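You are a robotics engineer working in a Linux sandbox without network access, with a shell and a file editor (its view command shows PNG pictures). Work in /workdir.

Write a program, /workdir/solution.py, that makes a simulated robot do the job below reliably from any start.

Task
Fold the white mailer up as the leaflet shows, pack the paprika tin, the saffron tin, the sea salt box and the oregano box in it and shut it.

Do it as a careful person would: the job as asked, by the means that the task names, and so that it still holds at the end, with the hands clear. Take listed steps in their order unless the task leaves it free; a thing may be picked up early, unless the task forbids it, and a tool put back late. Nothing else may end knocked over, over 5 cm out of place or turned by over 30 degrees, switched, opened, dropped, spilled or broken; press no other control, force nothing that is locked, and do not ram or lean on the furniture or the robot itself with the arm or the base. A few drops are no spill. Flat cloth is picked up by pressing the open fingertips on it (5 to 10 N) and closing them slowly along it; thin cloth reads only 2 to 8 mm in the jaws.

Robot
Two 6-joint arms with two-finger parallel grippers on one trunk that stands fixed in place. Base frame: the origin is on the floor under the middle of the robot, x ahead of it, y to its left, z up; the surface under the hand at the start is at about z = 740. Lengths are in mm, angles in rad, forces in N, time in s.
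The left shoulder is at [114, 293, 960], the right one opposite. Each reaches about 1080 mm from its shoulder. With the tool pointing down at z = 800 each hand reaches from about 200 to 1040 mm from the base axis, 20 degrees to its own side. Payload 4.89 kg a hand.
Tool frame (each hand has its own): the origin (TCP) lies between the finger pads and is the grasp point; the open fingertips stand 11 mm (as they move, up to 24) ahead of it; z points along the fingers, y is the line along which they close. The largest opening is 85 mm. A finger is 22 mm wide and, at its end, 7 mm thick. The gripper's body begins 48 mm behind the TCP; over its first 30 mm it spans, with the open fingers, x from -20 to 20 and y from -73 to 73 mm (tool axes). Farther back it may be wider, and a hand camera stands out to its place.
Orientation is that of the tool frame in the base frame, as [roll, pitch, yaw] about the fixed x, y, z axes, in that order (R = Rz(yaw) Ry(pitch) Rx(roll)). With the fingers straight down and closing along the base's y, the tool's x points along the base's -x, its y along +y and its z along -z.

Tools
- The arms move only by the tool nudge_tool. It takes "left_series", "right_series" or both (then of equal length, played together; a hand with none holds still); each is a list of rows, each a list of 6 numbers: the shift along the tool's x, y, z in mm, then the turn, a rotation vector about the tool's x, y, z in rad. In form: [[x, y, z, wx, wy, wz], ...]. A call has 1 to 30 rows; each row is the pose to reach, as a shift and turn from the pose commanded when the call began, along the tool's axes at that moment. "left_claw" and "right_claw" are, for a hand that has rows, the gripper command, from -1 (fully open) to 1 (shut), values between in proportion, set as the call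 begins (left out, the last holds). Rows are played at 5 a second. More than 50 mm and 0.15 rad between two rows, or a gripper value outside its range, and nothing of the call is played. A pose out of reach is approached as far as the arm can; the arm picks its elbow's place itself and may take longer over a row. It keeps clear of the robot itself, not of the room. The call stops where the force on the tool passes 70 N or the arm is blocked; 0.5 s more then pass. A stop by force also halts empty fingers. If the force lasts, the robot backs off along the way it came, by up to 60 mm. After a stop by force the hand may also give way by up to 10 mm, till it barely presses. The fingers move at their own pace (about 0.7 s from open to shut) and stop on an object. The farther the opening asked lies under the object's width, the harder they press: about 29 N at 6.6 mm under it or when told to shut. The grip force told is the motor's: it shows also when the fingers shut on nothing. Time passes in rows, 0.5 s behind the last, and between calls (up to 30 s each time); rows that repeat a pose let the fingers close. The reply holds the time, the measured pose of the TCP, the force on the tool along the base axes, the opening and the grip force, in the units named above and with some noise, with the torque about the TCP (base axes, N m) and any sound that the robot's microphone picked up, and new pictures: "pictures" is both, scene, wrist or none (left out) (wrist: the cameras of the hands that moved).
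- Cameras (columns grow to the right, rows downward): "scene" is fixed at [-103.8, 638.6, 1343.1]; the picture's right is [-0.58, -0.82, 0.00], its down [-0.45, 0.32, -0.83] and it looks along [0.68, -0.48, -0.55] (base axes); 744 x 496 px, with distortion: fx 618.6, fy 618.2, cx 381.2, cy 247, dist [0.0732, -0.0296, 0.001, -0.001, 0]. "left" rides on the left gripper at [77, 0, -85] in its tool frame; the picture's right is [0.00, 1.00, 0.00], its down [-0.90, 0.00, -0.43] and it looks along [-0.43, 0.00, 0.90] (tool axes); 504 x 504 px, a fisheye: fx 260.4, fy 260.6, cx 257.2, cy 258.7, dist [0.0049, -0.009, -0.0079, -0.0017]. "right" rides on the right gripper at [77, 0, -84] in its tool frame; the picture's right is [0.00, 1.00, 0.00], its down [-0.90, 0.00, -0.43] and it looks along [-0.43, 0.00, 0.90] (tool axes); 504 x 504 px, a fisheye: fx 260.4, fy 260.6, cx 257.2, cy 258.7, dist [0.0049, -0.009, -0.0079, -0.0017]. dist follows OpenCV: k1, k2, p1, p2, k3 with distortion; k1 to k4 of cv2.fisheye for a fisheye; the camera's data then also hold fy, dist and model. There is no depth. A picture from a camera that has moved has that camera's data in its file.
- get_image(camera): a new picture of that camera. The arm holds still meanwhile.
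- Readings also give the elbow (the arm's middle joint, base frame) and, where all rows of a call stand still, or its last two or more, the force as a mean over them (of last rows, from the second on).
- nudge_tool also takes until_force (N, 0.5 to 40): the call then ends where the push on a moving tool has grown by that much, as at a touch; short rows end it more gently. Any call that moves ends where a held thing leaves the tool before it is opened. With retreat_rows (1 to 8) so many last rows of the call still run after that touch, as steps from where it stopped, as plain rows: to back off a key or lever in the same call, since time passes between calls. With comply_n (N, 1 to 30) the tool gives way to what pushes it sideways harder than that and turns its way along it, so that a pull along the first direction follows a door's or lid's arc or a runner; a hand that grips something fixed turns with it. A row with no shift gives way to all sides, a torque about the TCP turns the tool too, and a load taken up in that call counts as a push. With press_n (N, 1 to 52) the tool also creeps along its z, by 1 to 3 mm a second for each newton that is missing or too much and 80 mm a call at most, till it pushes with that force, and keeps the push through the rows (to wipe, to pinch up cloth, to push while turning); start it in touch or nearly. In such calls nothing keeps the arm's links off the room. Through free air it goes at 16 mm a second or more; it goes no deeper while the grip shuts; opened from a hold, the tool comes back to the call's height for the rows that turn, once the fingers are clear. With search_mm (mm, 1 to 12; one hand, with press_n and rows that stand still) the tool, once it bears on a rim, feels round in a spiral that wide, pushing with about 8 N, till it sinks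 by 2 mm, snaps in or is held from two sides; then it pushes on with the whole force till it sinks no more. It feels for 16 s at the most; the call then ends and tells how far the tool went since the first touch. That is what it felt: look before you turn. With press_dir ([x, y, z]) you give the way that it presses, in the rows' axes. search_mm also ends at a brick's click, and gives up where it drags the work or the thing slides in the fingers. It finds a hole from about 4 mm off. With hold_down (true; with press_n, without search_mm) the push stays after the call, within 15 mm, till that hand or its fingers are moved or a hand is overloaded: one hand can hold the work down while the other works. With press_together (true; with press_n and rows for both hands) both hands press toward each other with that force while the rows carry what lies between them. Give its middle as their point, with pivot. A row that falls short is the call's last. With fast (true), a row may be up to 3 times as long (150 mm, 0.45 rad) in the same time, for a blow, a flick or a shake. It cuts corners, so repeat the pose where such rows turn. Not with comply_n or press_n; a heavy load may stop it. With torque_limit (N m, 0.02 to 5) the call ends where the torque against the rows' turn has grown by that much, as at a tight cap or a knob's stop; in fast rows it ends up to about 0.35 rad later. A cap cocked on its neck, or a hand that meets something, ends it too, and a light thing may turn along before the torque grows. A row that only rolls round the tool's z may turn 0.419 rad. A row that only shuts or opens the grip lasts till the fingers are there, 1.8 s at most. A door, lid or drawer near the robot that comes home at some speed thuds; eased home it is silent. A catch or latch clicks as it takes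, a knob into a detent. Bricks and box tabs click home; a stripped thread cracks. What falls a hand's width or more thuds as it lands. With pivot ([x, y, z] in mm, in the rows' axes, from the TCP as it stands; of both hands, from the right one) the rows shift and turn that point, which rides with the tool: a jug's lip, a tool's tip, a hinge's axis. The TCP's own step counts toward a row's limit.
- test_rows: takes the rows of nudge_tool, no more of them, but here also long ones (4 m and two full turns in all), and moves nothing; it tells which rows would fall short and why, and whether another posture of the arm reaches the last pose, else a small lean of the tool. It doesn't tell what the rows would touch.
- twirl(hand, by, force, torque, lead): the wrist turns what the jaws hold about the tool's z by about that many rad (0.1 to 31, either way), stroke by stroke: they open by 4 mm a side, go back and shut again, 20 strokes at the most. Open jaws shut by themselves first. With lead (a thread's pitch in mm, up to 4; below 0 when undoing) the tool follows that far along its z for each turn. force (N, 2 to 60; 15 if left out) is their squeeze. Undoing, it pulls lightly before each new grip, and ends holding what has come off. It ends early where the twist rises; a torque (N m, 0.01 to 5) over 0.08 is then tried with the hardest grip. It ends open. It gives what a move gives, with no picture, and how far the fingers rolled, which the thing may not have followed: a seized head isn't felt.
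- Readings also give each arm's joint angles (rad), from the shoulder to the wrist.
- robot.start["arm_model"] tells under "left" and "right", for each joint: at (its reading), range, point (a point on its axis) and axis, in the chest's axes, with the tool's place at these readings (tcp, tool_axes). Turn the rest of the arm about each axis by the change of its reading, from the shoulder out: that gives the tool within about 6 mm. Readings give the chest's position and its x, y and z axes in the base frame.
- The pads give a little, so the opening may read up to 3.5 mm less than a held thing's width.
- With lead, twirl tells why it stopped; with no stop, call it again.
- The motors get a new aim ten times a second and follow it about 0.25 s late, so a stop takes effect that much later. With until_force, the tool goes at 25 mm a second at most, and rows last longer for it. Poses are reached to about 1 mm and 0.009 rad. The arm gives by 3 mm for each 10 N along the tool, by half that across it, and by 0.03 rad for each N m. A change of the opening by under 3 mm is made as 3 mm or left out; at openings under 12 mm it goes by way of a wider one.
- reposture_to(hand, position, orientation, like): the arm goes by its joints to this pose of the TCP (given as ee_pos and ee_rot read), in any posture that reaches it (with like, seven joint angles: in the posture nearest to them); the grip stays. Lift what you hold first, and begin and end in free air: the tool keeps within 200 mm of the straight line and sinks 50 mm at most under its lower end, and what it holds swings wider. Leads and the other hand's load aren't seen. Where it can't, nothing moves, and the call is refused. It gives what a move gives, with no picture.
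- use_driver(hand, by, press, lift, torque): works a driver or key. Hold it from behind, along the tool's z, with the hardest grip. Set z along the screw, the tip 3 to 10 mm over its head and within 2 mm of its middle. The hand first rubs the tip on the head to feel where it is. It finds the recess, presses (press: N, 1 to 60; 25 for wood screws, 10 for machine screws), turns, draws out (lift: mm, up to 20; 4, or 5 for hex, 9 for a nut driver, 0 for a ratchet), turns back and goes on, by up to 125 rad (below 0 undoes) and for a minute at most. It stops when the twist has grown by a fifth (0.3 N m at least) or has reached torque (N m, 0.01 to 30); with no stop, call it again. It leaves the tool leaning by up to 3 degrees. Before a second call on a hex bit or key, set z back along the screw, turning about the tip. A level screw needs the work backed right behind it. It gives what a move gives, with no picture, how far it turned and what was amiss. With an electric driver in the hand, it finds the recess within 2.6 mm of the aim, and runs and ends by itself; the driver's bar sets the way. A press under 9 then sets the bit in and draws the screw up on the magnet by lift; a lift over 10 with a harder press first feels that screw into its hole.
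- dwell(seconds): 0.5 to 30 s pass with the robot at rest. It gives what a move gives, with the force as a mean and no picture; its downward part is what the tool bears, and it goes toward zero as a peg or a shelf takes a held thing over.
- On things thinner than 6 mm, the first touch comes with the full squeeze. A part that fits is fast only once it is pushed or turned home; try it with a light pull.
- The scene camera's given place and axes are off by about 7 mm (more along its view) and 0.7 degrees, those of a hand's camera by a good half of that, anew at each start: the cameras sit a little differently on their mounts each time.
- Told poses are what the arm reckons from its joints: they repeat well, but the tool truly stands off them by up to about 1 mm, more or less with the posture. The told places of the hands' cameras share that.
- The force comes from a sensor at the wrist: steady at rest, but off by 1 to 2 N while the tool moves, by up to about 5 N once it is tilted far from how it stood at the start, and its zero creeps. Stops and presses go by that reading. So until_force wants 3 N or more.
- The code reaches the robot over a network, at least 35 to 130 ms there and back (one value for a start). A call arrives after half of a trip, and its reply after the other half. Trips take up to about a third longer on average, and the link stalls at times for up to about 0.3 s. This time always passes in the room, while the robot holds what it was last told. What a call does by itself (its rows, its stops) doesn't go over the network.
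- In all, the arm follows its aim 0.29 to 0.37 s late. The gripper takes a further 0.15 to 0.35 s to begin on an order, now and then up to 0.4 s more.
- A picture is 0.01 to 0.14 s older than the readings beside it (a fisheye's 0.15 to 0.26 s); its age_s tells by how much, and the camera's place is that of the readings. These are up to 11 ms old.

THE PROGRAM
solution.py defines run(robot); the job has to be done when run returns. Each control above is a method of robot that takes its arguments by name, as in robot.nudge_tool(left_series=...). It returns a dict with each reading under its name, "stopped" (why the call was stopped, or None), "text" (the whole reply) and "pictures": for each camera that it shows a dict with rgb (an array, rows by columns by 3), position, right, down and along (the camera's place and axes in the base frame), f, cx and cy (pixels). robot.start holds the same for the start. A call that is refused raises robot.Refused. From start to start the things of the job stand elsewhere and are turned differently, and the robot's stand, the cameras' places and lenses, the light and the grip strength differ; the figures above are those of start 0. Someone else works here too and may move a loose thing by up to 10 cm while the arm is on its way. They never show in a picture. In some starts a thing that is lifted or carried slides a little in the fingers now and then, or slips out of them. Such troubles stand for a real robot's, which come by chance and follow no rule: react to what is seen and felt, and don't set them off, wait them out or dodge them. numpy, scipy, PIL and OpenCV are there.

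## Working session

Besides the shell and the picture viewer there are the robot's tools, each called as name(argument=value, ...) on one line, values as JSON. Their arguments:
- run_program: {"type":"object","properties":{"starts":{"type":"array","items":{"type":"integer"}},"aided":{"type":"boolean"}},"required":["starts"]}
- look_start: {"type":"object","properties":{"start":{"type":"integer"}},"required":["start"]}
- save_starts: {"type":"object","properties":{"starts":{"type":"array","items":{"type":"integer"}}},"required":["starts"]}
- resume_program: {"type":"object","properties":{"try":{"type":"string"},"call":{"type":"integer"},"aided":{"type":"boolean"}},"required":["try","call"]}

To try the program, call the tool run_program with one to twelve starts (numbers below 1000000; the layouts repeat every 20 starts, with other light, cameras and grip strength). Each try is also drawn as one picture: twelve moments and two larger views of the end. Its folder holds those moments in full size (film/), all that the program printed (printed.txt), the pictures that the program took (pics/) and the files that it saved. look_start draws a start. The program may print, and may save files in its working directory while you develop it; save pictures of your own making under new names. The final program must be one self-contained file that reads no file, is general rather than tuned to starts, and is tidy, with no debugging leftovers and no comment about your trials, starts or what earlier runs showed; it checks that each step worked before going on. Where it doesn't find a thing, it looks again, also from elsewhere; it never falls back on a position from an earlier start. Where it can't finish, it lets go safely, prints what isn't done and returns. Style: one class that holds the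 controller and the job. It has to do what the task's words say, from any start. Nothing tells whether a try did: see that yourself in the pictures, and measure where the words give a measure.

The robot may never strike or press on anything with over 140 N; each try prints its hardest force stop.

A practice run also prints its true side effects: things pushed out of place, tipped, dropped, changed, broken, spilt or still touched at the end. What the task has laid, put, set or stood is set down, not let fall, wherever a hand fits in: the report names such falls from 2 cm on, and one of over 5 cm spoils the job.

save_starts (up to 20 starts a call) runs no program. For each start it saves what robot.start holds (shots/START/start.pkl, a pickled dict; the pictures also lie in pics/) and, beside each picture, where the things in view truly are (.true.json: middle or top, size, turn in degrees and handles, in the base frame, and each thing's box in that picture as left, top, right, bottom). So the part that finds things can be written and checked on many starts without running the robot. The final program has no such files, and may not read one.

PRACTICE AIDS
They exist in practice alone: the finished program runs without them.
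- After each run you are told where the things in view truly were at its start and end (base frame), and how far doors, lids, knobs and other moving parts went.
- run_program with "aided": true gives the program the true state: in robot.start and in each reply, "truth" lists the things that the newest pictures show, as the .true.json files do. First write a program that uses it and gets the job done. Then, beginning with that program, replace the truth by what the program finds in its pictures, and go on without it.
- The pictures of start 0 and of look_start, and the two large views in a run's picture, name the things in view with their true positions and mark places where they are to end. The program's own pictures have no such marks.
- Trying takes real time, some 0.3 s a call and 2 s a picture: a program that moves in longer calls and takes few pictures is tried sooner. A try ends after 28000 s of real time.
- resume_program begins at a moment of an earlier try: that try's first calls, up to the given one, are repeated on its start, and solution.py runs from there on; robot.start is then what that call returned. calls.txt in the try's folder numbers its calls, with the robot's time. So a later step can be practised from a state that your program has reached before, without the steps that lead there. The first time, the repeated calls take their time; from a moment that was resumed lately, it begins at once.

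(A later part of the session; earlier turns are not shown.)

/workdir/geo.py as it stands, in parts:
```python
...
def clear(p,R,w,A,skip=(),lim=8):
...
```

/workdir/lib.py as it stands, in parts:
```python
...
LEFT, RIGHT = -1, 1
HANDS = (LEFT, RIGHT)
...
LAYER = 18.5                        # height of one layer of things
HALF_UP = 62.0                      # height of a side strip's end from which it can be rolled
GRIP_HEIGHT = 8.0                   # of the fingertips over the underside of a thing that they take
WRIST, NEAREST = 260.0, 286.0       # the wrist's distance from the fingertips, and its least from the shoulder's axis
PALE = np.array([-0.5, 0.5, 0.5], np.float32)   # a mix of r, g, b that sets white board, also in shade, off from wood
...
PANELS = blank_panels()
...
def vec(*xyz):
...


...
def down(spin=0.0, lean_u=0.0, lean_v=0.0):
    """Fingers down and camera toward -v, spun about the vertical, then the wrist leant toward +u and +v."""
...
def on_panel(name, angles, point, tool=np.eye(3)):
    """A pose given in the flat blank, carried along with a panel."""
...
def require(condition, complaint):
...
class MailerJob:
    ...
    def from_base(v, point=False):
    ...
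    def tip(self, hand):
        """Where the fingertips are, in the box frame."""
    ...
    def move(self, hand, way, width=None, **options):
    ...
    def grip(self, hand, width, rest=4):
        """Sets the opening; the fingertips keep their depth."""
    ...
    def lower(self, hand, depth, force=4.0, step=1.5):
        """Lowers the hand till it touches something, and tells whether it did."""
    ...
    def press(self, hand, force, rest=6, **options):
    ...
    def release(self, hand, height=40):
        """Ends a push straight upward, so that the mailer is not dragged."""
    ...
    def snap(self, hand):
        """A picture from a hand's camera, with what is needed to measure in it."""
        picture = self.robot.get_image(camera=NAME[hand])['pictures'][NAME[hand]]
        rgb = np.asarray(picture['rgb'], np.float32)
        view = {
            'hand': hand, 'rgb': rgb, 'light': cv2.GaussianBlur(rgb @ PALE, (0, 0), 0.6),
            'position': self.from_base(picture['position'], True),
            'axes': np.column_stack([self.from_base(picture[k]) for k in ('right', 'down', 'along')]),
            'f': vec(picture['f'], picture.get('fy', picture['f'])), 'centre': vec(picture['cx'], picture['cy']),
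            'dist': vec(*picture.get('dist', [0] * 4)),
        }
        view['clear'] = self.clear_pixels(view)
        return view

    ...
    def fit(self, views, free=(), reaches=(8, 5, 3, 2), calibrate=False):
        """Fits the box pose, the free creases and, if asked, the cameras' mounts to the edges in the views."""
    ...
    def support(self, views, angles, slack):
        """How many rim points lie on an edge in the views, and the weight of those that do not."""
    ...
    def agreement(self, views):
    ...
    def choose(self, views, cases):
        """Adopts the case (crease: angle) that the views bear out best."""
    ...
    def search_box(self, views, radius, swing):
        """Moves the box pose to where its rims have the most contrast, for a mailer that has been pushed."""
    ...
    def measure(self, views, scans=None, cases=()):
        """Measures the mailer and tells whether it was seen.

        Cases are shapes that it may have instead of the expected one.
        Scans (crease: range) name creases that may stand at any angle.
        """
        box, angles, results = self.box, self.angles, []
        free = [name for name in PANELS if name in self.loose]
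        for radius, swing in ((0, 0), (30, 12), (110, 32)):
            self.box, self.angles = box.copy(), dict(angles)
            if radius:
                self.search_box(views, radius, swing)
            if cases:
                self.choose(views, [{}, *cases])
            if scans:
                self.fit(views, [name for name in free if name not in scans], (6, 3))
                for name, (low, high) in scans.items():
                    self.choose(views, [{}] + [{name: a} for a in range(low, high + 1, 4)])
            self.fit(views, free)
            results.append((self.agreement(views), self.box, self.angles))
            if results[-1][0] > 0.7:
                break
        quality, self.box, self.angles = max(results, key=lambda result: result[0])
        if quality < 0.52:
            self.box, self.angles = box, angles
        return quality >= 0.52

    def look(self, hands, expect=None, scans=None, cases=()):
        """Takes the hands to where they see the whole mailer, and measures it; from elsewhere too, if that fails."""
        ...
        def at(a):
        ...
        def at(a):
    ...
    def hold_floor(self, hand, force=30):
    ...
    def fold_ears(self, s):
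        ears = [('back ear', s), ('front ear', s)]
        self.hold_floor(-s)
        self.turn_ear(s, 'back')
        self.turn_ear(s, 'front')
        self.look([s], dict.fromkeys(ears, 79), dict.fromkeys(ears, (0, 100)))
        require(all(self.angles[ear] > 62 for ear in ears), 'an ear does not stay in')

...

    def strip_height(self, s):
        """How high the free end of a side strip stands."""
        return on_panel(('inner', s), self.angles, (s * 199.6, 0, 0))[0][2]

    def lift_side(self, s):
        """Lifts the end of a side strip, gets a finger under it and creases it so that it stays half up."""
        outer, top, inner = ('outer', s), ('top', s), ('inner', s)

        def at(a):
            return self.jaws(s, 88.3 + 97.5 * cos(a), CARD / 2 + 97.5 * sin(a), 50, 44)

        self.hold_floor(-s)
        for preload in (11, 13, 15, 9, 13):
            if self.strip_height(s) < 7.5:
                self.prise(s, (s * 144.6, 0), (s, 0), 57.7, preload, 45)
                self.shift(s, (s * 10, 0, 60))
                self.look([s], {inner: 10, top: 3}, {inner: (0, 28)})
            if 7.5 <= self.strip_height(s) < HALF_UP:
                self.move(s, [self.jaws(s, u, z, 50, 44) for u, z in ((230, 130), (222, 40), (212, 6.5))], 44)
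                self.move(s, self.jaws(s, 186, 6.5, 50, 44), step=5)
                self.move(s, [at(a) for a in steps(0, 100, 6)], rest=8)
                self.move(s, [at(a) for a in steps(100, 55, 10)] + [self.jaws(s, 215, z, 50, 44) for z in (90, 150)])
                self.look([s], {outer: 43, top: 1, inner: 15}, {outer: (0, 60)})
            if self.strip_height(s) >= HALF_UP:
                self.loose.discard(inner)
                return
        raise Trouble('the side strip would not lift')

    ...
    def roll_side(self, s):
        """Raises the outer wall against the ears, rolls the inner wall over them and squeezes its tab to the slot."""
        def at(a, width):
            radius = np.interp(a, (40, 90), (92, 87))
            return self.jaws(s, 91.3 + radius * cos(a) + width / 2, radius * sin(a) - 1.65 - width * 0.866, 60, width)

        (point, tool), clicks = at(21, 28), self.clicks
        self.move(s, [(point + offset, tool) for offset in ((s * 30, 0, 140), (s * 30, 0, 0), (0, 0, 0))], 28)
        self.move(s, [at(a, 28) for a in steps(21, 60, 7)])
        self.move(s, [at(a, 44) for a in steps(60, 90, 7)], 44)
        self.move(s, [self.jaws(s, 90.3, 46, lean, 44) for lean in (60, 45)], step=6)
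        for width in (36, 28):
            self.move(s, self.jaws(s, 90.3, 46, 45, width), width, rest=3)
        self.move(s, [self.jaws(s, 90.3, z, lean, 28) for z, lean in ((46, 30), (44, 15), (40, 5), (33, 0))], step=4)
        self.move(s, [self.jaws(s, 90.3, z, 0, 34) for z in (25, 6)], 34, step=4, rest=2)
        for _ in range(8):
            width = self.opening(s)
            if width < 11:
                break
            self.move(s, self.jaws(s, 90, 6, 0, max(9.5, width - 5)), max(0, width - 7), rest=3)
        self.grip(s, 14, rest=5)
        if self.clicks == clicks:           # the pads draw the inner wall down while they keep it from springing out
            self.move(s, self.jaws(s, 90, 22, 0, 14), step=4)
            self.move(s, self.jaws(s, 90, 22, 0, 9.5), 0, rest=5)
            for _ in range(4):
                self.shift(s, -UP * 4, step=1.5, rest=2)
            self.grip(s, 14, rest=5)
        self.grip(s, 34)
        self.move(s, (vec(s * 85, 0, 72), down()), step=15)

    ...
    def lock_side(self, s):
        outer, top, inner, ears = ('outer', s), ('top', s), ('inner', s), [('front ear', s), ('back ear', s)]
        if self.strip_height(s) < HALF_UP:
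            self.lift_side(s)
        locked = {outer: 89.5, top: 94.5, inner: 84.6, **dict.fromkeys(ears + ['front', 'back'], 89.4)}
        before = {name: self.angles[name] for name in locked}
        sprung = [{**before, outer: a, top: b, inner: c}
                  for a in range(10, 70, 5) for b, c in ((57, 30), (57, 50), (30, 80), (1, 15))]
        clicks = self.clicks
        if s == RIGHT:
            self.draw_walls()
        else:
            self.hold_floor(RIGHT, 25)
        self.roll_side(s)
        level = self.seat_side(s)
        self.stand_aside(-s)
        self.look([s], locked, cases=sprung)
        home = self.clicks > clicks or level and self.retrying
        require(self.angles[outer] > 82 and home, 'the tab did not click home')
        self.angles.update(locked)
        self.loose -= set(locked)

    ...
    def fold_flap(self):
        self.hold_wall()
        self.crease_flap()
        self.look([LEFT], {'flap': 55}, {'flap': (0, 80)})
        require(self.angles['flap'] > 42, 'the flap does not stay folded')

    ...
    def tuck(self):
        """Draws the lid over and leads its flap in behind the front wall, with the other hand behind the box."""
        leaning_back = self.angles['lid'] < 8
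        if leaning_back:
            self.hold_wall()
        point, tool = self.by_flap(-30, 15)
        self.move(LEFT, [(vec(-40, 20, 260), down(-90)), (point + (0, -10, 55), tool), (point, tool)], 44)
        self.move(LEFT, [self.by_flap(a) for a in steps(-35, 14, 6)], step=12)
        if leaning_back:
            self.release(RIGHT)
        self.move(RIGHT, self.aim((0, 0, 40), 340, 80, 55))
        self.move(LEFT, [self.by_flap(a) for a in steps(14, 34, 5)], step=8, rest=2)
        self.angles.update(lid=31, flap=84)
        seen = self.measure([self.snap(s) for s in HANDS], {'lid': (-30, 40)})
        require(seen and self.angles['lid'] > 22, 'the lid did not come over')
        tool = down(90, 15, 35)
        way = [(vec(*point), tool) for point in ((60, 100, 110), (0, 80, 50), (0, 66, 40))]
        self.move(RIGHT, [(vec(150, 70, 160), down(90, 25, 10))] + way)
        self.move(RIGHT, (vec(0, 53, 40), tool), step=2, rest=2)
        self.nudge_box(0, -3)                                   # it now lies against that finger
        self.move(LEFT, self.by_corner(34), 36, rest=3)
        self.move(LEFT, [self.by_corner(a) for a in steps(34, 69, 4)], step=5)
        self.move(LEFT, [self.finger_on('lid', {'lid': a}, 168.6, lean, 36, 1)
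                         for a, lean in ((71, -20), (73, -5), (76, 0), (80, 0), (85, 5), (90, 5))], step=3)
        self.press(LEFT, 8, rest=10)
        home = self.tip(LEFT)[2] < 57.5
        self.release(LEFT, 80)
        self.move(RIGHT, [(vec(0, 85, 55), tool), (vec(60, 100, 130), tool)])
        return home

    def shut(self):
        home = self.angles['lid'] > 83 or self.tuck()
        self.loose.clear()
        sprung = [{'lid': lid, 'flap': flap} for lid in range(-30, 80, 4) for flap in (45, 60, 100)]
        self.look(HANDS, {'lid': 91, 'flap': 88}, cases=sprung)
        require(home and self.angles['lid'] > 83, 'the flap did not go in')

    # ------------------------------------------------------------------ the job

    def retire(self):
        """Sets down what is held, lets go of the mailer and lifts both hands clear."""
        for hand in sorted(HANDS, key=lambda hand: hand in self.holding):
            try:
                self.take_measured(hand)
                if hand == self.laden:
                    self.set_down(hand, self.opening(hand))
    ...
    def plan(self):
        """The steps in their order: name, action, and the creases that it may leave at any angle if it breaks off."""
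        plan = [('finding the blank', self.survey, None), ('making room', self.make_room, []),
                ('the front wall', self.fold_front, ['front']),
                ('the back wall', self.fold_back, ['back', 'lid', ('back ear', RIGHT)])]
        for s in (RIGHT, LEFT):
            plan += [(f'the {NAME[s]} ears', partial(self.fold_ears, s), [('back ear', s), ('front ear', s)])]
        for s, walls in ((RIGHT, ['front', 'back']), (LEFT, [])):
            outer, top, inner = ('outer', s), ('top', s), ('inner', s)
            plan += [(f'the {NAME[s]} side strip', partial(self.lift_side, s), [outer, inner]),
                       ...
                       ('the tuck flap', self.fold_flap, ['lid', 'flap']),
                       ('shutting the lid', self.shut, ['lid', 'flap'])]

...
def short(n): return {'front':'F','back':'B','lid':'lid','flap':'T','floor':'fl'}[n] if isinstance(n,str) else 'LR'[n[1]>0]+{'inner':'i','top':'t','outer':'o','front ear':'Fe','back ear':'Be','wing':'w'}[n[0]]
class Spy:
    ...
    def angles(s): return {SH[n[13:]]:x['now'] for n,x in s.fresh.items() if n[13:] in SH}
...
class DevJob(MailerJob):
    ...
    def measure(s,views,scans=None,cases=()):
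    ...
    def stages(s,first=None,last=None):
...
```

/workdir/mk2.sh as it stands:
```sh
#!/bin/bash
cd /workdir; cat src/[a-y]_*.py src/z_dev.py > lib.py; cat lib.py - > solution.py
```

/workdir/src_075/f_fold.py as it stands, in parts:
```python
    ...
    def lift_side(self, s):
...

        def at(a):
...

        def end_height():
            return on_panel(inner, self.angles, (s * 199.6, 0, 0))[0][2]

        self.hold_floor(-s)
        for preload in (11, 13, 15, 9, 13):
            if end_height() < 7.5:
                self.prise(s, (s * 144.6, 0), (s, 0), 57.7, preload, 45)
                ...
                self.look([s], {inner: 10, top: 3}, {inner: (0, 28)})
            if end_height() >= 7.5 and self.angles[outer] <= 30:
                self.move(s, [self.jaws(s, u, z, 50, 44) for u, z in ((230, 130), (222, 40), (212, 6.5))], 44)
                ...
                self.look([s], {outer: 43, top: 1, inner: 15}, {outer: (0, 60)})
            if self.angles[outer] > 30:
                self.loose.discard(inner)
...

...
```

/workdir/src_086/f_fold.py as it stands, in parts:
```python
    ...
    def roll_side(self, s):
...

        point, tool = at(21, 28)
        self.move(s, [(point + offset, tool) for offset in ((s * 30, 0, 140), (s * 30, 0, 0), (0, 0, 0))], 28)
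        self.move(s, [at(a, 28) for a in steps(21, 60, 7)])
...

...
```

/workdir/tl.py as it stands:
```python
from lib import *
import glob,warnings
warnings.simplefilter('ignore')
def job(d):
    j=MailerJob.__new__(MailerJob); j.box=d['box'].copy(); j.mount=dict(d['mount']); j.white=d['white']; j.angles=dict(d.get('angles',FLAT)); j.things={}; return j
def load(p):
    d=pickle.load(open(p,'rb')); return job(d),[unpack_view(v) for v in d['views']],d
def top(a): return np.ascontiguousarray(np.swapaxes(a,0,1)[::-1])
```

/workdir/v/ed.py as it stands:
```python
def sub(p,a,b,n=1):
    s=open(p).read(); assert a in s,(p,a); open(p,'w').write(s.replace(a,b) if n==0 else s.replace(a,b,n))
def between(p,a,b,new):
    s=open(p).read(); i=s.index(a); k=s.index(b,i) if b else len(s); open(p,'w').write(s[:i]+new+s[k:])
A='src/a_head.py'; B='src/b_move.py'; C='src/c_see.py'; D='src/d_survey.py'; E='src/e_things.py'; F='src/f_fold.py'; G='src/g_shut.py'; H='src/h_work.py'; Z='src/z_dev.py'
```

resume_program(try="071_start37", call=267, aided=true)

```text
start 37: the program ran to its end; ended at 678 s after 54 calls; force stops 0; side effects: none; picture: runs/089_start37/film.png
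truly, at the start (base frame, mm): white mailer middle [417.0, -10.0, 741.0], turned -97.0 degrees; paprika tin middle [515.0, 223.0, 749.0], turned -89.0 degrees; white mailer inside top [421.0, -10.0, 743.0], turned -97.0 degrees; saffron tin middle [512.0, -234.0, 748.0], turned -95.0 degrees; sea salt box middle [352.0, -267.0, 749.0], turned -55.0 degrees; oregano box middle [386.0, 269.0, 749.0], turned -78.0 degrees; white mailer left back ear middle [506.0, 87.0, 741.0], turned to 0.0 degrees (shut 90.0, open 0.0); white mailer left inner wall middle [438.0, 163.0, 741.0], turned to -0.0 degrees (shut 90.0, open 0.0); white mailer left wall top middle [435.0, 134.0, 741.0], turned to -0.0 degrees (shut 90.0, open 0.0); white mailer left lid wing middle [583.0, 67.0, 741.0], turned to 0.0 degrees (shut 90.0, open 0.0); white mailer left outer wall middle [431.0, 104.0, 741.0], turned to -0.0 degrees (shut 90.0, open 0.0); white mailer right lid wing middle [560.0, -124.0, 741.0], turned to 0.0 degrees (shut 90.0, open 0.0); white mailer right back ear middle [480.0, -126.0, 741.0], turned to 0.0 degrees (shut 90.0, open 0.0); white mailer right inner wall middle [396.0, -183.0, 741.0], turned to -0.0 degrees (shut 90.0, open 0.0); white mailer right wall top middle [400.0, -154.0, 741.0], turned to -0.0 degrees (shut 90.0, open 0.0); white mailer right outer wall middle [403.0, -124.0, 741.0], turned to -0.0 degrees (shut 90.0, open 0.0)
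truly, at the end (base frame, mm): white mailer middle [476.0, 1.0, 741.0], turned -91.0 degrees; paprika tin middle [575.0, 269.0, 749.0], turned 0.0 degrees; white mailer inside top [480.0, 1.0, 743.0], turned -91.0 degrees; saffron tin middle [577.0, -268.0, 748.0], turned 180.0 degrees; sea salt box middle [352.0, -267.0, 749.0], turned -55.0 degrees; oregano box middle [386.0, 269.0, 749.0], turned -78.0 degrees; white mailer left inner wall middle [478.0, 99.0, 797.0], turned to 78.7 degrees (shut 90.0, open 0.0); white mailer left lid wing middle [557.0, 96.0, 838.0], turned to -0.0 degrees (shut 90.0, open 0.0); white mailer tuck flap middle [593.0, 0.0, 899.0], turned to -0.0 degrees (shut 90.0, open 0.0); white mailer left wall top middle [478.0, 123.0, 786.0], turned to 33.3 degrees (shut 90.0, open 0.0); white mailer lid middle [555.0, 0.0, 837.0], turned to -30.3 degrees (shut 90.0, open 0.0); white mailer left front ear middle [448.0, 88.0, 767.0], turned to 85.4 degrees (shut 90.0, open 0.0); white mailer left outer wall middle [478.0, 106.0, 762.0], turned to 50.9 degrees (shut 90.0, open 0.0); white mailer left back ear middle [507.0, 87.0, 767.0], turned to 85.3 degrees (shut 90.0, open 0.0); white mailer front wall middle [424.0, 2.0, 768.0], turned to 88.9 degrees (shut 90.0, open 0.0); white mailer back wall middle [529.0, 0.0, 768.0], turned to 88.9 degrees (shut 90.0, open 0.0)
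truly, parts that move: white mailer left back ear turns from 90 (shut) to 0 (open) degrees: 0 at the start, 0 to 90.1 on the way, 85.3 at the end; white mailer left inner wall turns from 90 (shut) to 0 (open) degrees: -0 at the start, -0 to 128.5 on the way, 78.7 at the end; white mailer left wall top turns from 90 (shut) to 0 (open) degrees: -0 at the start, -0 to 59.6 on the way, 33.3 at the end; white mailer left lid wing turns from 90 (shut) to 0 (open) degrees: 0 at the start, 0 to 0 on the way, -0 at the end; white mailer left outer wall turns from 90 (shut) to 0 (open) degrees: -0 at the start, -0 to 90.6 on the way, 50.9 at the end; white mailer right lid wing turns from 90 (shut) to 0 (open) degrees: 0 at the start, 0 to 0 on the way, 0 at the end; white mailer right back ear turns from 90 (shut) to 0 (open) degrees: 0 at the start, 0 to 89.4 on the way, 89.4 at the end; white mailer right inner wall turns from 90 (shut) to 0 (open) degrees: -0 at the start, -0 to 84.7 on the way, 84.7 at the end
270  q=0.71 box=-2,477,-1 ERR[-1.6  1.4 -0. ] lid=-31 Lo=53 Lt=45(30) Li=61(79) LBe=89 LFe=90(85)
277 lock_side/hold_floor/hold q=0.74 box=-1,476,-1 Li=61(79) LBe=89(85) LFe=90(85)
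   291 ide/grip/shift l -84.9,1.3,5.6 F 3.3,0.0,-1.7 w14 Lo=90 Li=122 Lt=54
   295 oll_side/shift l -84.7,1.1,20.9 F 3.0,-1.9,5.6 w9 Lt=58 Li=122 Lo=90
   297 oll_side/shift l -84.7,1.2,20.8 F 1.5,-4.3,15.8 w9 Lt=58 Li=121 Lo=90
297 lock_side/roll_side/shift OFF left 7.2 [-85.   1.  21.] [ 1. -4. 16.]
   299 oll_side/shift l -84.7,1.3,20.7 F -0.0,-6.6,26.0 w9 Lt=59 Li=121 Lo=90
299 lock_side/roll_side/shift OFF left 11.1 [-85.   1.  21.] [-0. -7. 26.]
   301 oll_side/shift l -84.7,1.4,20.6 F -3.7,-7.0,35.9 w9 Lt=60 Li=120 Lo=90
301 lock_side/roll_side/shift OFF left 15.0 [-85.   1.  21.] [-4. -7. 36.]
   303 ide/grip/shift l -84.9,0.3,5.5 F 1.7,0.1,-1.8 w14 Lo=90 Li=121 Lt=56
   305 ide/grip/shift l -85.0,1.2,6.0 F 0.9,0.1,-0.1 w34 Lo=89 Li=115 Lt=50
   308 ide/grip/shift l -84.9,0.6,71.0 F 0.1,0.4,-0.9 w0 Li=79 Lt=33 Lo=52
   310 side/seat_side l -81.7,0.5,62.0 F 0.8,0.1,-1.3 w0 Li=81 Lt=33 Lo=52
   312 de/lower/shift l -81.8,0.2,55.6 F -0.3,0.3,-0.6 w0 Li=88 Lt=34 Lo=51
   314 eat_side/press l -81.6,0.6,54.7 F -0.4,-3.9,13.6 w0 Li=88 Lt=34 Lo=51
   316 /release/shift l -81.5,0.6,108.7 F -0.1,-0.1,-1.0 w0 Li=79 Lt=33 Lo=51
the tab did not click home
```

```bash
cd /workdir; python3 - <<'EOF'
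exec(open('v/ed.py').read())
between(F,'        if self.clicks == clicks: ','        self.grip(s, 34)','')
sub(F,'''        (point, tool), clicks = at(21, 28), self.clicks
''','''        point, tool = at(21, 28)
''')
between(F,'    def strip_height','    def lift_side','')
sub(F,'''        self.hold_floor(-s)
        for preload in''','''        def end_height():
            return on_panel(inner, self.angles, (s * 199.6, 0, 0))[0][2]

        self.hold_floor(-s)
        for preload in''')
sub(F,'if self.strip_height(s) < 7.5:','if end_height() < 7.5:')
sub(F,'if 7.5 <= self.strip_height(s) < HALF_UP:','if end_height() >= 7.5 and self.angles[outer] <= 30:')
sub(F,'if self.strip_height(s) >= HALF_UP:','if self.angles[outer] > 30:')
sub(F,'if self.strip_height(s) < HALF_UP:','if self.angles[outer] <= 30:')
sub(A,'''HALF_UP = 62.0                      # height of a side strip's end from which it can be rolled
''','')
EOF
./mk2.sh <<'EOF'
def run(robot):
    j=DevJob(robot); j.stages('survey','stripR'); j.peek=('Ro','Rt','Ri','F','B'); j.trace=('roll_side','draw_walls')
    j.stages('lockR','lockR'); j.trace=(); j.stages('stripL','flap'); j.trace=('tuck',); j.peek=('lid','T'); j.stages('shut')
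EOF
```

```text
(no output)
```

run_program(starts=[22,25], aided=true)

```text
start 22: the program ran to its end; ended at 944 s after 469 calls; force stops 0; side effects: none; picture: runs/090_start22/film.png
truly, at the start (base frame, mm): white mailer middle [476.0, -63.0, 741.0], turned -147.0 degrees; paprika tin middle [609.0, 169.0, 749.0], turned -75.0 degrees; white mailer inside top [478.0, -66.0, 743.0], turned -147.0 degrees; saffron tin middle [421.0, -370.0, 748.0], turned -19.0 degrees; sea salt box middle [375.0, -235.0, 749.0], turned -10.0 degrees; oregano box middle [341.0, 177.0, 749.0], turned -5.0 degrees; white mailer left front ear middle [525.0, 59.0, 741.0], turned to -0.0 degrees (shut 90.0, open 0.0); white mailer tuck flap middle [598.0, -254.0, 741.0], turned to -0.0 degrees (shut 90.0, open 0.0); white mailer left wall top middle [598.0, 15.0, 741.0], turned to -0.0 degrees (shut 90.0, open 0.0); white mailer left inner wall middle [623.0, 31.0, 741.0], turned to -0.0 degrees (shut 90.0, open 0.0); white mailer left outer wall middle [573.0, -1.0, 741.0], turned to -0.0 degrees (shut 90.0, open 0.0); white mailer front wall middle [434.0, 3.0, 741.0], turned to 0.0 degrees (shut 90.0, open 0.0); white mailer right lid wing middle [479.0, -245.0, 741.0], turned to 0.0 degrees (shut 90.0, open 0.0); white mailer left back ear middle [608.0, -70.0, 741.0], turned to 0.0 degrees (shut 90.0, open 0.0); white mailer lid middle [559.0, -193.0, 741.0], turned to -0.0 degrees (shut 90.0, open 0.0); white mailer back wall middle [518.0, -129.0, 741.0], turned to -0.0 degrees (shut 90.0, open 0.0)
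truly, at the end (base frame, mm): white mailer right wall top middle [467.0, -84.0, 794.0], turned to 94.9 degrees (shut 90.0, open 0.0); white mailer left wall top middle [471.0, 87.0, 794.0], turned to 93.9 degrees (shut 90.0, open 0.0); white mailer lid middle [469.0, 2.0, 792.0], turned to 91.5 degrees (shut 90.0, open 0.0); white mailer right lid wing middle [468.0, -74.0, 773.0], turned to 93.2 degrees (shut 90.0, open 0.0); white mailer left lid wing middle [471.0, 77.0, 773.0], turned to 93.7 degrees (shut 90.0, open 0.0); white mailer right inner wall middle [467.0, -80.0, 768.0], turned to 84.3 degrees (shut 90.0, open 0.0); white mailer right outer wall middle [467.0, -87.0, 768.0], turned to 89.5 degrees (shut 90.0, open 0.0); white mailer left inner wall middle [471.0, 83.0, 768.0], turned to 85.3 degrees (shut 90.0, open 0.0); white mailer left outer wall middle [471.0, 90.0, 768.0], turned to 89.5 degrees (shut 90.0, open 0.0); white mailer front wall middle [417.0, 3.0, 768.0], turned to 89.3 degrees (shut 90.0, open 0.0); white mailer tuck flap middle [420.0, 3.0, 767.0], turned to 88.0 degrees (shut 90.0, open 0.0); white mailer back wall middle [520.0, 0.0, 768.0], turned to 91.1 degrees (shut 90.0, open 0.0); mailer leaflet middle [830.0, -77.0, 873.0], turned -103.0 degrees
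truly, parts that move: white mailer left front ear turns from 90 (shut) to 0 (open) degrees: -0 at the start, -0 to 146.2 on the way, 89.4 at the end; white mailer tuck flap turns from 90 (shut) to 0 (open) degrees: -0 at the start, -0 to 118.5 on the way, 88 at the end; white mailer left wall top turns from 90 (shut) to 0 (open) degrees: -0 at the start, -0 to 98.7 on the way, 93.9 at the end; white mailer left inner wall turns from 90 (shut) to 0 (open) degrees: -0 at the start, -0 to 109.7 on the way, 85.3 at the end; white mailer left outer wall turns from 90 (shut) to 0 (open) degrees: -0 at the start, -0.1 to 90.5 on the way, 89.5 at the end; white mailer front wall turns from 90 (shut) to 0 (open) degrees: 0 at the start, 0 to 132.8 on the way, 89.3 at the end; white mailer right lid wing turns from 90 (shut) to 0 (open) degrees: 0 at the start, -0.1 to 172 on the way, 93.2 at the end; white mailer left back ear turns from 90 (shut) to 0 (open) degrees: 0 at the start, 0 to 143.7 on the way, 89.4 at the end
 F -1.0,1.0,8.6 w29 F=93 B=89
   223 aw_walls/press l -89.6,0.3,40.8 F -1.0,0.5,14.3 w31 B=91 F=93
   225 aw_walls/shift l -89.9,-0.6,44.5 F -0.4,0.8,5.6 w38 F=87 B=85
   227 ide/draw_walls r 63.5,-27.8,196.8 F 1.2,1.1,-0.1 w0 F=87 B=85
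   231 aw_walls/shift l -90.1,0.2,44.3 F -0.9,0.6,7.7 w38 F=87 B=85
   233 ide/draw_walls r 63.4,-27.5,196.9 F 1.2,1.1,-0.1 w0 F=87 B=85
   237 aw_walls/shift l -90.1,0.7,42.9 F -1.0,0.3,8.6 w38 B=87 F=89
   239 ide/draw_walls r 63.3,-27.6,196.8 F 1.1,1.0,-0.1 w0 B=87 F=89
241 lock_side/draw_walls q=0.89 box=1,471,-1 LFe=93(79)
   243 side/roll_side r 184.7,0.9,18.9 F 3.4,0.5,3.9 w28 Ri=15 Rt=1 Ro=40 B=87
   245 side/roll_side r 143.2,0.3,63.2 F 1.4,0.3,-0.2 w28 Ri=15 Rt=1 Ro=55
   247 side/roll_side r 102.6,0.3,65.5 F 1.7,0.0,0.0 w44 Rt=3 Ri=17 Ro=84
   249 side/roll_side r 75.3,0.6,61.6 F 3.4,0.2,1.2 w44 Rt=25 Ri=33 Ro=90
   251 side/roll_side r 77.2,0.6,58.6 F 0.8,0.4,3.8 w36 Rt=27 Ri=35 Ro=90
   253 side/roll_side r 79.5,0.8,56.8 F 0.0,0.7,4.7 w29 Rt=33 Ri=38 Ro=88
   255 side/roll_side r 76.2,0.1,32.5 F -0.6,1.2,3.0 w28 Rt=98 Ri=40 Ro=89
   257 side/roll_side r 72.7,-0.0,4.9 F -0.6,0.9,3.5 w35 Ri=55 Ro=89 Rt=98
   259 side/roll_side r 75.4,0.8,4.4 F 1.9,0.8,0.7 w26 Ri=70 Ro=89 Rt=92
   262 side/roll_side r 79.4,0.1,6.5 F -0.8,0.8,-0.8 w18 Ri=95 Ro=89 Rt=76
   264 side/roll_side r 83.7,-0.7,6.2 F -0.8,0.4,0.0 w9 Ro=90 Ri=110 Rt=71
   266 ide/grip/shift r 83.8,-0.7,6.2 F -0.7,0.2,0.0 w14 Ri=101 Ro=90 Rt=78
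   268 ide/grip/shift r 83.7,-0.7,6.2 F -0.5,0.0,-0.1 w34 Ri=101 Ro=90 Rt=78
   270 side/roll_side r 85.2,-0.9,72.6 F -0.1,0.4,-0.7 w34 Rt=79 Ri=100 Ro=90
   440 shut/tuck l -0.6,127.7,164.3 F -1.8,-1.5,1.5 w44 T=56 lid=-30
   442 shut/tuck l -0.5,22.0,151.8 F -2.4,0.3,1.5 w44 T=71 lid=11
   444 /release/shift r 75.4,-23.1,89.7 F 0.5,0.1,0.2 w0 T=71 lid=11
   446 shut/tuck r 143.8,-25.4,217.0 F 1.2,0.5,0.2 w0 T=71 lid=11
   448 shut/tuck l -0.4,-6.4,125.3 F 0.2,0.0,3.9 w44 T=86 lid=30
   452 shut/tuck r -0.4,66.3,40.1 F -1.3,-0.9,-0.3 w0 T=86 lid=30
   454 shut/tuck r -0.3,54.7,40.6 F -1.2,2.9,0.9 w0 T=91 lid=28
   456 shut/tuck l -0.3,-5.2,125.0 F -1.8,-1.0,3.1 w37 T=93 lid=27
   458 shut/tuck l 0.3,-22.9,73.4 F -0.7,-0.9,2.7 w37 T=118 lid=62
   460 shut/tuck l -0.2,-29.6,59.1 F -0.6,-0.8,3.9 w35 lid=87 T=93
   462 hut/tuck/press l -0.3,-29.1,53.8 F -0.7,-0.9,5.3 w36 lid=92 T=88
   464 /release/shift l 0.5,-29.2,131.7 F -1.2,-0.4,-0.1 w35 lid=92
   466 shut/tuck r 59.8,100.4,130.2 F -1.6,-1.7,-0.4 w0 lid=92 T=88
DONE

start 25: the program ran to its end; ended at 980 s after 470 calls; force stops 0; side effects: none; picture: runs/090_start25/film.png
truly, at the start (base frame, mm): white mailer middle [484.0, -53.0, 741.0], turned -105.0 degrees; paprika tin middle [471.0, 355.0, 749.0], turned -150.0 degrees; white mailer inside top [488.0, -54.0, 743.0], turned -105.0 degrees; saffron tin middle [396.0, -334.0, 748.0], turned -162.0 degrees; sea salt box middle [498.0, -296.0, 749.0], turned -43.0 degrees; oregano box middle [620.0, 181.0, 749.0], turned -131.0 degrees; white mailer left inner wall middle [529.0, 115.0, 741.0], turned to -0.0 degrees (shut 90.0, open 0.0); white mailer left wall top middle [522.0, 87.0, 741.0], turned to -0.0 degrees (shut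 90.0, open 0.0); white mailer left outer wall middle [514.0, 58.0, 741.0], turned to -0.0 degrees (shut 90.0, open 0.0); white mailer right lid wing middle [609.0, -186.0, 741.0], turned to 0.0 degrees (shut 90.0, open 0.0); white mailer left back ear middle [586.0, 31.0, 741.0], turned to 0.0 degrees (shut 90.0, open 0.0); white mailer left front ear middle [438.0, 71.0, 741.0], turned to -0.0 degrees (shut 90.0, open 0.0); white mailer right back ear middle [530.0, -176.0, 741.0], turned to 0.0 degrees (shut 90.0, open 0.0); white mailer left lid wing middle [659.0, 0.0, 741.0], turned to 0.0 degrees (shut 90.0, open 0.0); white mailer right inner wall middle [439.0, -220.0, 741.0], turned to -0.0 degrees (shut 90.0, open 0.0); white mailer right wall top middle [446.0, -192.0, 741.0], turned to -0.0 degrees (shut 90.0, open 0.0)
truly, at the end (base frame, mm): white mailer left wall top middle [523.0, 90.0, 794.0], turned to 94.0 degrees (shut 90.0, open 0.0); white mailer right wall top middle [525.0, -81.0, 794.0], turned to 94.9 degrees (shut 90.0, open 0.0); white mailer lid middle [525.0, 4.0, 792.0], turned to 91.4 degrees (shut 90.0, open 0.0); white mailer left lid wing middle [524.0, 80.0, 773.0], turned to 93.8 degrees (shut 90.0, open 0.0); white mailer right lid wing middle [526.0, -72.0, 773.0], turned to 93.5 degrees (shut 90.0, open 0.0); white mailer left inner wall middle [523.0, 86.0, 768.0], turned to 85.2 degrees (shut 90.0, open 0.0); white mailer left outer wall middle [523.0, 93.0, 768.0], turned to 89.5 degrees (shut 90.0, open 0.0); white mailer right inner wall middle [525.0, -77.0, 768.0], turned to 84.3 degrees (shut 90.0, open 0.0); white mailer right outer wall middle [525.0, -84.0, 768.0], turned to 89.5 degrees (shut 90.0, open 0.0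); white mailer front wall middle [472.0, 4.0, 768.0], turned to 89.3 degrees (shut 90.0, open 0.0); white mailer tuck flap middle [475.0, 4.0, 767.0], turned to 88.1 degrees (shut 90.0, open 0.0); white mailer back wall middle [575.0, 5.0, 768.0], turned to 91.2 degrees (shut 90.0, open 0.0); mailer leaflet middle [890.0, -115.0, 873.0], turned -104.0 degrees
truly, parts that move: white mailer left inner wall turns from 90 (shut) to 0 (open) degrees: -0 at the start, -0 to 109.3 on the way, 85.2 at the end; white mailer left wall top turns from 90 (shut) to 0 (open) degrees: -0 at the start, -0 to 98.7 on the way, 94 at the end; white mailer left outer wall turns from 90 (shut) to 0 (open) degrees: -0 at the start, -0.1 to 90.5 on the way, 89.5 at the end; white mailer right lid wing turns from 90 (shut) to 0 (open) degrees: 0 at the start, 0 to 170.1 on the way, 93.5 at the end; white mailer left back ear turns from 90 (shut) to 0 (open) degrees: 0 at the start, 0 to 144.5 on the way, 89.4 at the end; white mailer left front ear turns from 90 (shut) to 0 (open) degrees: -0 at the start, -0 to 144.9 on the way, 89.4 at the end; white mailer right back ear turns from 90 (shut) to 0 (open) degrees: 0 at the start, -12 to 144.8 on the way, 89.4 at the end; white mailer left lid wing turns from 90 (shut) to 0 (open) degrees: 0 at the start, 0 to 172 on the way, 93.8 at the end
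s l -89.7,-0.3,45.9 F -1.4,0.4,7.1 w39 F=88 B=86 Ri=15
   204 aw_walls/press l -89.7,-0.3,45.9 F -1.4,0.4,7.1 w39 F=88 B=86 Ri=15
   206 ide/draw_walls l -90.2,0.0,42.9 F -0.2,0.5,7.3 w29 B=91 F=93
   208 aw_walls/press l -89.8,0.4,41.4 F -1.0,-0.3,14.2 w30 B=93 F=93
   210 aw_walls/shift l -90.0,0.4,45.2 F -0.4,0.6,5.3 w38 B=86 F=86
   212 ide/draw_walls r 64.3,-27.2,197.0 F 1.2,0.9,0.3 w0 B=86 F=86
   216 side/roll_side r 184.8,2.0,18.4 F 3.9,1.0,4.5 w28 Ri=15 Rt=1 Ro=38 B=86 F=86
   218 side/roll_side r 143.3,0.6,63.0 F 2.2,1.0,0.6 w28 Ri=15 Rt=2 Ro=56
   220 side/roll_side r 101.9,1.0,65.3 F 2.7,1.6,1.4 w44 Rt=3 Ri=17 Ro=85
   222 side/roll_side r 75.3,1.4,61.0 F 3.9,1.2,2.1 w44 Rt=27 Ri=32 Ro=90
   224 side/roll_side r 76.5,0.8,58.4 F 0.9,1.1,4.4 w36 Rt=29 Ri=35 Ro=90
   226 side/roll_side r 79.5,0.9,56.4 F 0.9,0.8,5.8 w27 Rt=35 Ri=35 Ro=90
   228 side/roll_side r 75.7,0.7,33.0 F -0.8,0.4,3.6 w29 Rt=98 Ri=38 Ro=90
   230 side/roll_side r 73.1,0.8,6.5 F 0.5,-0.1,5.2 w35 Ri=56 Ro=89 Rt=98 B=86
   232 side/roll_side r 74.8,0.8,5.8 F 1.3,0.0,4.7 w27 Ri=63 Ro=89 Rt=97 B=86
   234 side/roll_side r 77.7,1.5,6.3 F -0.2,0.6,5.4 w18 Ri=92 Ro=89 Rt=78 B=86
   236 side/roll_side r 82.5,1.5,5.6 F -0.3,0.3,4.3 w10 Ri=102 Ro=90 Rt=78 B=86
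   238 ide/grip/shift r 82.5,1.6,4.7 F -0.6,0.0,1.6 w14 Ro=90 Ri=99 Rt=80 B=86
   240 ide/grip/shift r 82.4,1.5,4.7 F -0.6,-0.0,1.0 w34 Ro=90 Ri=99 Rt=80 B=88
   242 side/roll_side r 84.6,1.2,70.6 F 0.3,0.1,-0.1 w34 Rt=80 Ri=99 Ro=90
366 ack/put_in/bring_over/glance q=0.86 box=-5,527,-1 ERR[-2.4  2.6 -0.1]
Trouble with the tuck flap: the flap does not stay folded.
  at 411 [] 
   441 shut/tuck l -0.6,126.8,162.9 F 0.0,1.1,0.6 w44 T=58 lid=-30
   443 shut/tuck l -0.8,21.7,150.1 F 1.3,0.1,2.0 w44 T=74 lid=10
   445 /release/shift r 75.3,-23.0,89.2 F 1.1,0.8,-0.0 w0 T=75 lid=10
   447 shut/tuck r 144.0,-25.9,216.9 F 1.7,1.1,0.2 w0 T=75 lid=10
   449 shut/tuck l -0.9,-7.0,123.7 F 0.9,0.4,2.0 w44 T=88 lid=30
   453 shut/tuck r 0.0,66.2,40.2 F -0.5,0.7,1.6 w0 T=88 lid=30
   455 shut/tuck r 0.3,54.5,40.7 F 0.5,4.0,3.3 w0 T=92 lid=28
   457 shut/tuck l -1.7,-4.9,123.5 F 0.4,0.1,2.6 w35 T=97 lid=27
   459 shut/tuck l -1.3,-23.4,71.9 F 0.5,-0.1,1.8 w35 T=121 lid=64
   461 shut/tuck l -1.0,-30.1,58.8 F -0.2,-0.3,3.6 w35 lid=88 T=92
   463 hut/tuck/press l -0.9,-29.4,54.0 F 0.4,0.5,5.5 w36 lid=92 T=88
   465 /release/shift l -1.4,-30.0,131.8 F -0.3,0.5,-0.3 w35 lid=91 T=88
   467 shut/tuck r 60.6,99.9,130.4 F -0.4,-0.1,1.3 w0 lid=91 T=88
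DONE
```

```bash
cd /workdir; grep -B6 -A6 "does not stay folded" runs/090_start25/log.txt | cut -c1-200; ls runs/090_start22/m*.pkl | tail -3; cat runs/082_start22/pics/495_left.json | head -c 600; cat > v/t1.py <<'EOF'
from tl import *
import json
from PIL import Image
print=builtins.print
f=sorted(glob.glob('runs/090_start22/m*.pkl'))[-1]
j,views,d=load(f); j.loose=set()
def mk(n,like):
    p=json.load(open(f'runs/082_start22/pics/{n}.json')); rgb=np.asarray(Image.open(f'runs/082_start22/pics/{n}.png').convert('RGB'),np.float32)
    v=dict(like); v.update(rgb=rgb,light=cv2.GaussianBlur(rgb@PALE,(0,0),.6),position=j.from_base(p['position'],True),axes=np.column_stack([j.from_base(p[k]) for k in('right','down','along')])); return v
for a,b in ((470,471),(495,496),(503,504),(529,530)):
    V=[mk(f'{a}_left',views[0]),mk(f'{b}_right',views[1])]
    j.box=d['box'].copy(); j.angles=dict(d['angles']); j.angles.update(lid=91,flap=88); 
    j.search_box(V,30,12); j.fit(V); print(a,np.round(j.box,1),round(j.agreement(V),2))
    for off in (0,3):
      j.box=j.box+(0,off,0)
      print('  ',off,' '.join(f"{l}:{max(np.subtract(*j.support(V,{**j.angles,'lid':l,'flap':fl},2.0)) for fl in (45,60,100)):.0f}" for l in list(range(-30,80,8))+[78,84,91]))
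EOF
PYTHONPATH=. python3 v/t1.py
```

```text
== p4 call 374 t=795 real=1230
377 fold_wings q=0.78 box=-3,525,-0 ERR[-0.4  1.3 -0.3] Rt=94(91) Ri=85(88)
394 fold_wings q=0.83 box=-5,528,-0 Lw=93 Rt=94(91) Ri=85(89) Rw=93
== wings call 394 t=841 real=1294
401 fold_flap/hold_wall/hold q=0.82 box=-5,528,-0
411 fold_flap q=0.77 box=-5,529,-0 T=25
Trouble with the tuck flap: the flap does not stay folded.
  at 411 [] 
{'Rt': 95, 'RFe': 90, 'Ro': 90, 'Ri': 84, 'RBe': 90, 'Rw': 94, 'F': 90, 'B': 91, 'lid': -30, 'Lw': 94, 'T': 56, 'Lt': 94}
422  q=0.78 box=-6,529,-0 ERR[-0.6  1.2 -0. ] T=57
429 fold_flap/hold_wall/hold q=0.78 box=-5,529,0
439 fold_flap q=0.77 box=-5,530,0
== flap call 439 t=932 real=1455
runs/090_start22/m438.pkl
runs/090_start22/m450.pkl
runs/090_start22/m469.pkl
{"position": [379.5, 175.4, 988.4], "right": [0.908, 0.4189, 0.005], "down": [0.2209, -0.489, 0.8439], "along": [0.3559, -0.7651, -0.5366], "f": 260.4, "cx": 257.2, "cy": 258.7, "fy": 260.6, "dist": [0.0049, -0.009, -0.0079, -0.0017], "model": "fisheye", "age_s": 0.216}Traceback (most recent call last):
  File "/workdir/v/t1.py", line 1, in <module>
    from tl import *
  File "/workdir/tl.py", line 1, in <module>
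    from lib import *
  File "/workdir/lib.py", line 10, in <module>
    import cv2
ModuleNotFoundError: No module named 'cv2'
```

```bash
cd /workdir; echo $PYTHONPATH; PYTHONPATH=.:$PYTHONPATH python3 v/t1.py
```

```text
470 [-3.000e-01  4.645e+02 -1.400e+00] 0.83
   0 -30:111 -22:118 -14:122 -6:136 2:133 10:85 18:76 26:75 34:192 42:176 50:175 58:177 66:194 74:326 78:300 84:271 91:247
   3 -30:-46 -22:-32 -14:-41 -6:-19 2:-30 10:-80 18:-87 26:-110 34:-130 42:-128 50:-134 58:-155 66:-133 74:-24 78:14 84:-18 91:-40
495 [ -0.5 458.   -1.4] 0.91
   0 -30:170 -22:174 -14:182 -6:200 2:197 10:148 18:136 26:118 34:220 42:205 50:188 58:184 66:178 74:258 78:253 84:338 91:314
   3 -30:7 -22:14 -14:14 -6:30 2:22 10:-26 18:-34 26:-68 34:-106 42:-122 50:-138 58:-144 66:-140 74:-69 78:-46 84:0 91:-24
503 [-4.000e-01  4.579e+02 -1.400e+00] 0.91
   0 -30:179 -22:185 -14:188 -6:204 2:200 10:148 18:144 26:120 34:228 42:220 50:194 58:192 66:184 74:290 78:270 84:372 91:322
   3 -30:22 -22:32 -14:26 -6:43 2:38 10:-16 18:-20 26:-50 34:-63 42:-109 50:-118 58:-134 66:-122 74:-42 78:-33 84:10 91:-14
529 [-3.000e-01  4.524e+02 -1.500e+00] 0.91
   0 -30:170 -22:172 -14:182 -6:201 2:194 10:148 18:136 26:108 34:233 42:213 50:194 58:186 66:181 74:261 78:254 84:357 91:318
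   3 -30:11 -22:14 -14:15 -6:36 2:29 10:-22 18:-27 26:-61 34:-86 42:-123 50:-133 58:-138 66:-128 74:-57 78:-42 84:6 91:-19
```

```bash
cd /workdir; cat > v/t2.py <<'EOF'
from tl import *
print=builtins.print
for f in sorted(glob.glob('runs/0[6-9]*/m*.pkl')):
    if os.path.getsize(f)<1000 or int(f[-7:-4])<340: continue
    d=pickle.load(open(f,'rb'))
    if d['who']!='fold_flap': continue
    j,V,d=load(f); j.loose=set(d['loose']); j.fit(V,[n for n in j.loose if n!='flap'],(6,3))
    sc={a:np.subtract(*j.support(V,{**j.angles,'flap':a},2.0)) for a in list(range(0,81,4))+[55]}
    lo=max((a for a in sc if a<44),key=sc.get); hi=max((a for a in sc if a>=44),key=sc.get)
    print(f[5:],round(d['A'].get('flap',-1)),'exp',round(sc[55]),'hi',hi,round(sc[hi]),'lo',lo,round(sc[lo]))
EOF
PYTHONPATH=.:$PYTHONPATH timeout 500 python3 v/t2.py
```

```text
070_start3/m416.pkl -1 exp 153 hi 56 153 lo 28 145
070_start4/m405.pkl 55 exp 206 hi 56 207 lo 40 203
070_start5/m374.pkl -1 exp 159 hi 56 159 lo 40 152
070_start6/m418.pkl -1 exp 194 hi 52 211 lo 36 187
070_start8/m385.pkl -1 exp 187 hi 56 188 lo 28 178
070_start9/m363.pkl -1 exp 164 hi 55 164 lo 32 154
071_start30/m405.pkl -1 exp 161 hi 52 166 lo 20 161
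071_start32/m385.pkl -1 exp 184 hi 60 189 lo 32 187
071_start34/m408.pkl 56 exp 130 hi 56 130 lo 40 128
071_start35/m393.pkl 56 exp 213 hi 56 213 lo 32 205
071_start36/m413.pkl 55 exp 267 hi 55 267 lo 40 244
079_start37/m435.pkl 56 exp 138 hi 55 138 lo 40 120
090_start22/m438.pkl -1 exp 255 hi 56 255 lo 20 246
090_start25/m411.pkl -1 exp 145 hi 56 145 lo 28 149
090_start25/m439.pkl 58 exp 140 hi 60 146 lo 20 144
```

```bash
cd /workdir; python3 - <<'EOF'
exec(open('v/ed.py').read())
between(C,'''            if cases:
                self.choose''','''            self.fit(views, free)
''','''            if choices:
                self.fit(views, [name for name in free if not any(name in choice[0] for choice in choices)], (6, 3))
            for choice in choices:
                self.choose(views, [{}, *choice])
''')
sub(C,'''        free = [name for name in PANELS if name in self.loose]
''','''        free = [name for name in PANELS if name in self.loose]
        choices = [[{name: a} for a in range(low, high + 1, 4)] for name, (low, high) in (scans or {}).items()]
        choices += [cases] if cases else []
''')
sub(G,'''        self.look([LEFT], {'flap': 55}, {'flap': (0, 80)})
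''','''        self.release(RIGHT, 60)
        self.look(HANDS, {'flap': 55}, {'flap': (0, 80)})
''')
between(G,'''        self.press(LEFT, 8, rest=10)
''','''    # ------------------------------------------------------------------ the job''','''        home = self.press_home()
        self.move(RIGHT, [(vec(0, 85, 55), tool), (vec(60, 100, 130), tool)])
        return home

    def press_home(self):
        """Presses on the lid, and tells whether it gave way to the level of the walls."""
        self.press(LEFT, 8, rest=10)
        home = self.tip(LEFT)[2] < 57.5
        self.release(LEFT, 80)
        return home

    def look_at_lid(self):
        self.loose.clear()
        ajar = [{'lid': lid, 'flap': 180 - lid} for lid in range(62, 83, 4)]
        sprung = [{'lid': lid, 'flap': flap} for lid in range(-30, 64, 4) for flap in (45, 60, 100)]
        self.look(HANDS, {'lid': 91, 'flap': 88}, cases=ajar + sprung)

    def shut(self):
        if self.retrying:
            self.look_at_lid()
        if self.angles['lid'] > 64:         # the flap is behind the front wall already
            self.move(LEFT, [(vec(0, -30, z), down(-90)) for z in (140, 100)], 0)
            self.lower(LEFT, 45, force=8, step=4)
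            home = self.press_home()
        else:
            home = self.tuck()
        self.look_at_lid()
        require(home and self.angles['lid'] > 83, 'the flap did not go in')

''')
sub(H if 'shutting the lid' in open(H).read() else G,"self.shut, ['lid', 'flap'])]","self.shut, None)]")
EOF
./mk2.sh </dev/null; cat > v/t3.py <<'EOF'
exec(open('v/t1.py').read().split('for a,b in')[0])
cases=[{'lid': lid, 'flap': 180 - lid} for lid in range(62, 83, 4)]+[{'lid': lid, 'flap': flap} for lid in range(-30, 64, 4) for flap in (45, 60, 100)]
for a,b,v in ((470,471,465),(495,496,458)):
  for off in (0,3,-4,8):
    V=[mk(f'{a}_left',views[0]),mk(f'{b}_right',views[1])]
    j.box=vec(0,v+off,-1); j.angles=dict(d['angles']); j.angles.update(lid=91,flap=88)
    print(a,off,j.measure(V,None,cases),np.round(j.box),j.angles['lid'],j.angles['flap'])
for f in sorted(glob.glob('runs/0[7-9]*/m*.pkl')):
    if int(f[-7:-4])<200: continue
    d=pickle.load(open(f,'rb'))
    if not d.get('cases'): continue
    j,V,d=load(f); j.loose=set(d['loose']); sh='flap' in d['cases'][0]
    ok=j.measure(V,None,cases if sh else d['cases']); K=['lid'] if sh else [k for k in d['cases'][0] if k[0]=='outer']
    bad=[(short(k),round(j.angles[k]),round(d['A'][k])) for k in K if k in d['A'] and abs(j.angles[k]-d['A'][k])>6]
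    print('.' if ok and not bad else f'\n{f} {ok} {bad}',end='')
EOF
PYTHONPATH=.:$PYTHONPATH timeout 550 python3 v/t3.py
```

```text
470 0 True [ -0. 464.  -1.] 78 102
470 3 True [ -0. 464.  -1.] 78 102
470 -4 True [ -0. 464.  -1.] 78 102
470 8 True [ -0. 464.  -1.] 78 102
495 0 True [ -1. 458.  -1.] 82 98
495 3 True [ -1. 458.  -1.] 82 98
495 -4 True [ -1. 458.  -1.] 82 98
495 8 True [ -1. 458.  -1.] 82 98
........
runs/070_start5/m392.pkl True [('lid', 82, 91)]..
runs/070_start6/m437.pkl True [('lid', 82, 92)]..
runs/070_start8/m404.pkl True [('lid', 82, 91)]..
runs/070_start9/m381.pkl True [('lid', 82, 91)]..
runs/071_start30/m424.pkl True [('lid', 82, 92)]...........
runs/071_start36/m431.pkl True [('lid', 82, 91)].......
runs/079_start37/m453.pkl True [('lid', 82, 91)]
runs/081_start5/m405.pkl False [('lid', 91, 50)]............
runs/090_start22/m469.pkl True [('lid', 82, 92)]..
runs/090_start25/m470.pkl True [('lid', 82, 91)]Traceback (most recent call last):
  File "<stdin>", line 18, in <module>
  File "<string>", line 4, in between
ValueError: substring not found
```

```bash
cd /workdir; python3 - <<'EOF'
exec(open('v/ed.py').read())
between(G,'''        self.press(LEFT, 8, rest=10)
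''',None,'''        home = self.press_home()
        self.move(RIGHT, [(vec(0, 85, 55), tool), (vec(60, 100, 130), tool)])
        return home

    def press_home(self):
        """Presses on the lid, and tells whether it gave way to the level of the walls."""
        self.press(LEFT, 8, rest=10)
        home = self.tip(LEFT)[2] < 57.5
        self.release(LEFT, 80)
        return home

    def look_at_lid(self):
        self.loose.clear()
        ajar = [{'lid': lid, 'flap': 100} for lid in (66, 70, 74, 78)]
        sprung = [{'lid': lid, 'flap': flap} for lid in range(-30, 64, 4) for flap in (45, 60, 100)]
        self.look(HANDS, {'lid': 91, 'flap': 88}, cases=ajar + sprung)

    def shut(self):
        if self.retrying:
            self.look_at_lid()
        if self.angles['lid'] > 64:         # the flap is behind the front wall already
            self.move(LEFT, [(vec(0, -30, z), down(-90)) for z in (140, 100)], 0)
            self.lower(LEFT, 45, force=8, step=4)
            home = self.press_home()
        else:
            home = self.tuck()
        self.look_at_lid()
        require(home and self.angles['lid'] > 83, 'the flap did not go in')

''')
sub(H,"self.shut, ['lid', 'flap'])]","self.shut, None)]")
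EOF
./mk2.sh </dev/null; sed -i "s/^cases=.*for lid in range(62, 83, 4)\]/cases=[{'lid': lid, 'flap': 100} for lid in (66,70,74,78)]/" v/t3.py; sed -i "s/for off in (0,3,-4,8)/for off in (0,8)/" v/t3.py
PYTHONPATH=.:$PYTHONPATH timeout 550 python3 v/t3.py
```

```text
470 0 True [ -0. 464.  -1.] 74 100
470 8 True [ -0. 464.  -1.] 74 100
495 0 True [ -1. 458.  -1.] 91 88
495 8 True [ -1. 458.  -1.] 91 88
.........................................
runs/081_start5/m405.pkl False [('lid', 91, 50)]................
```

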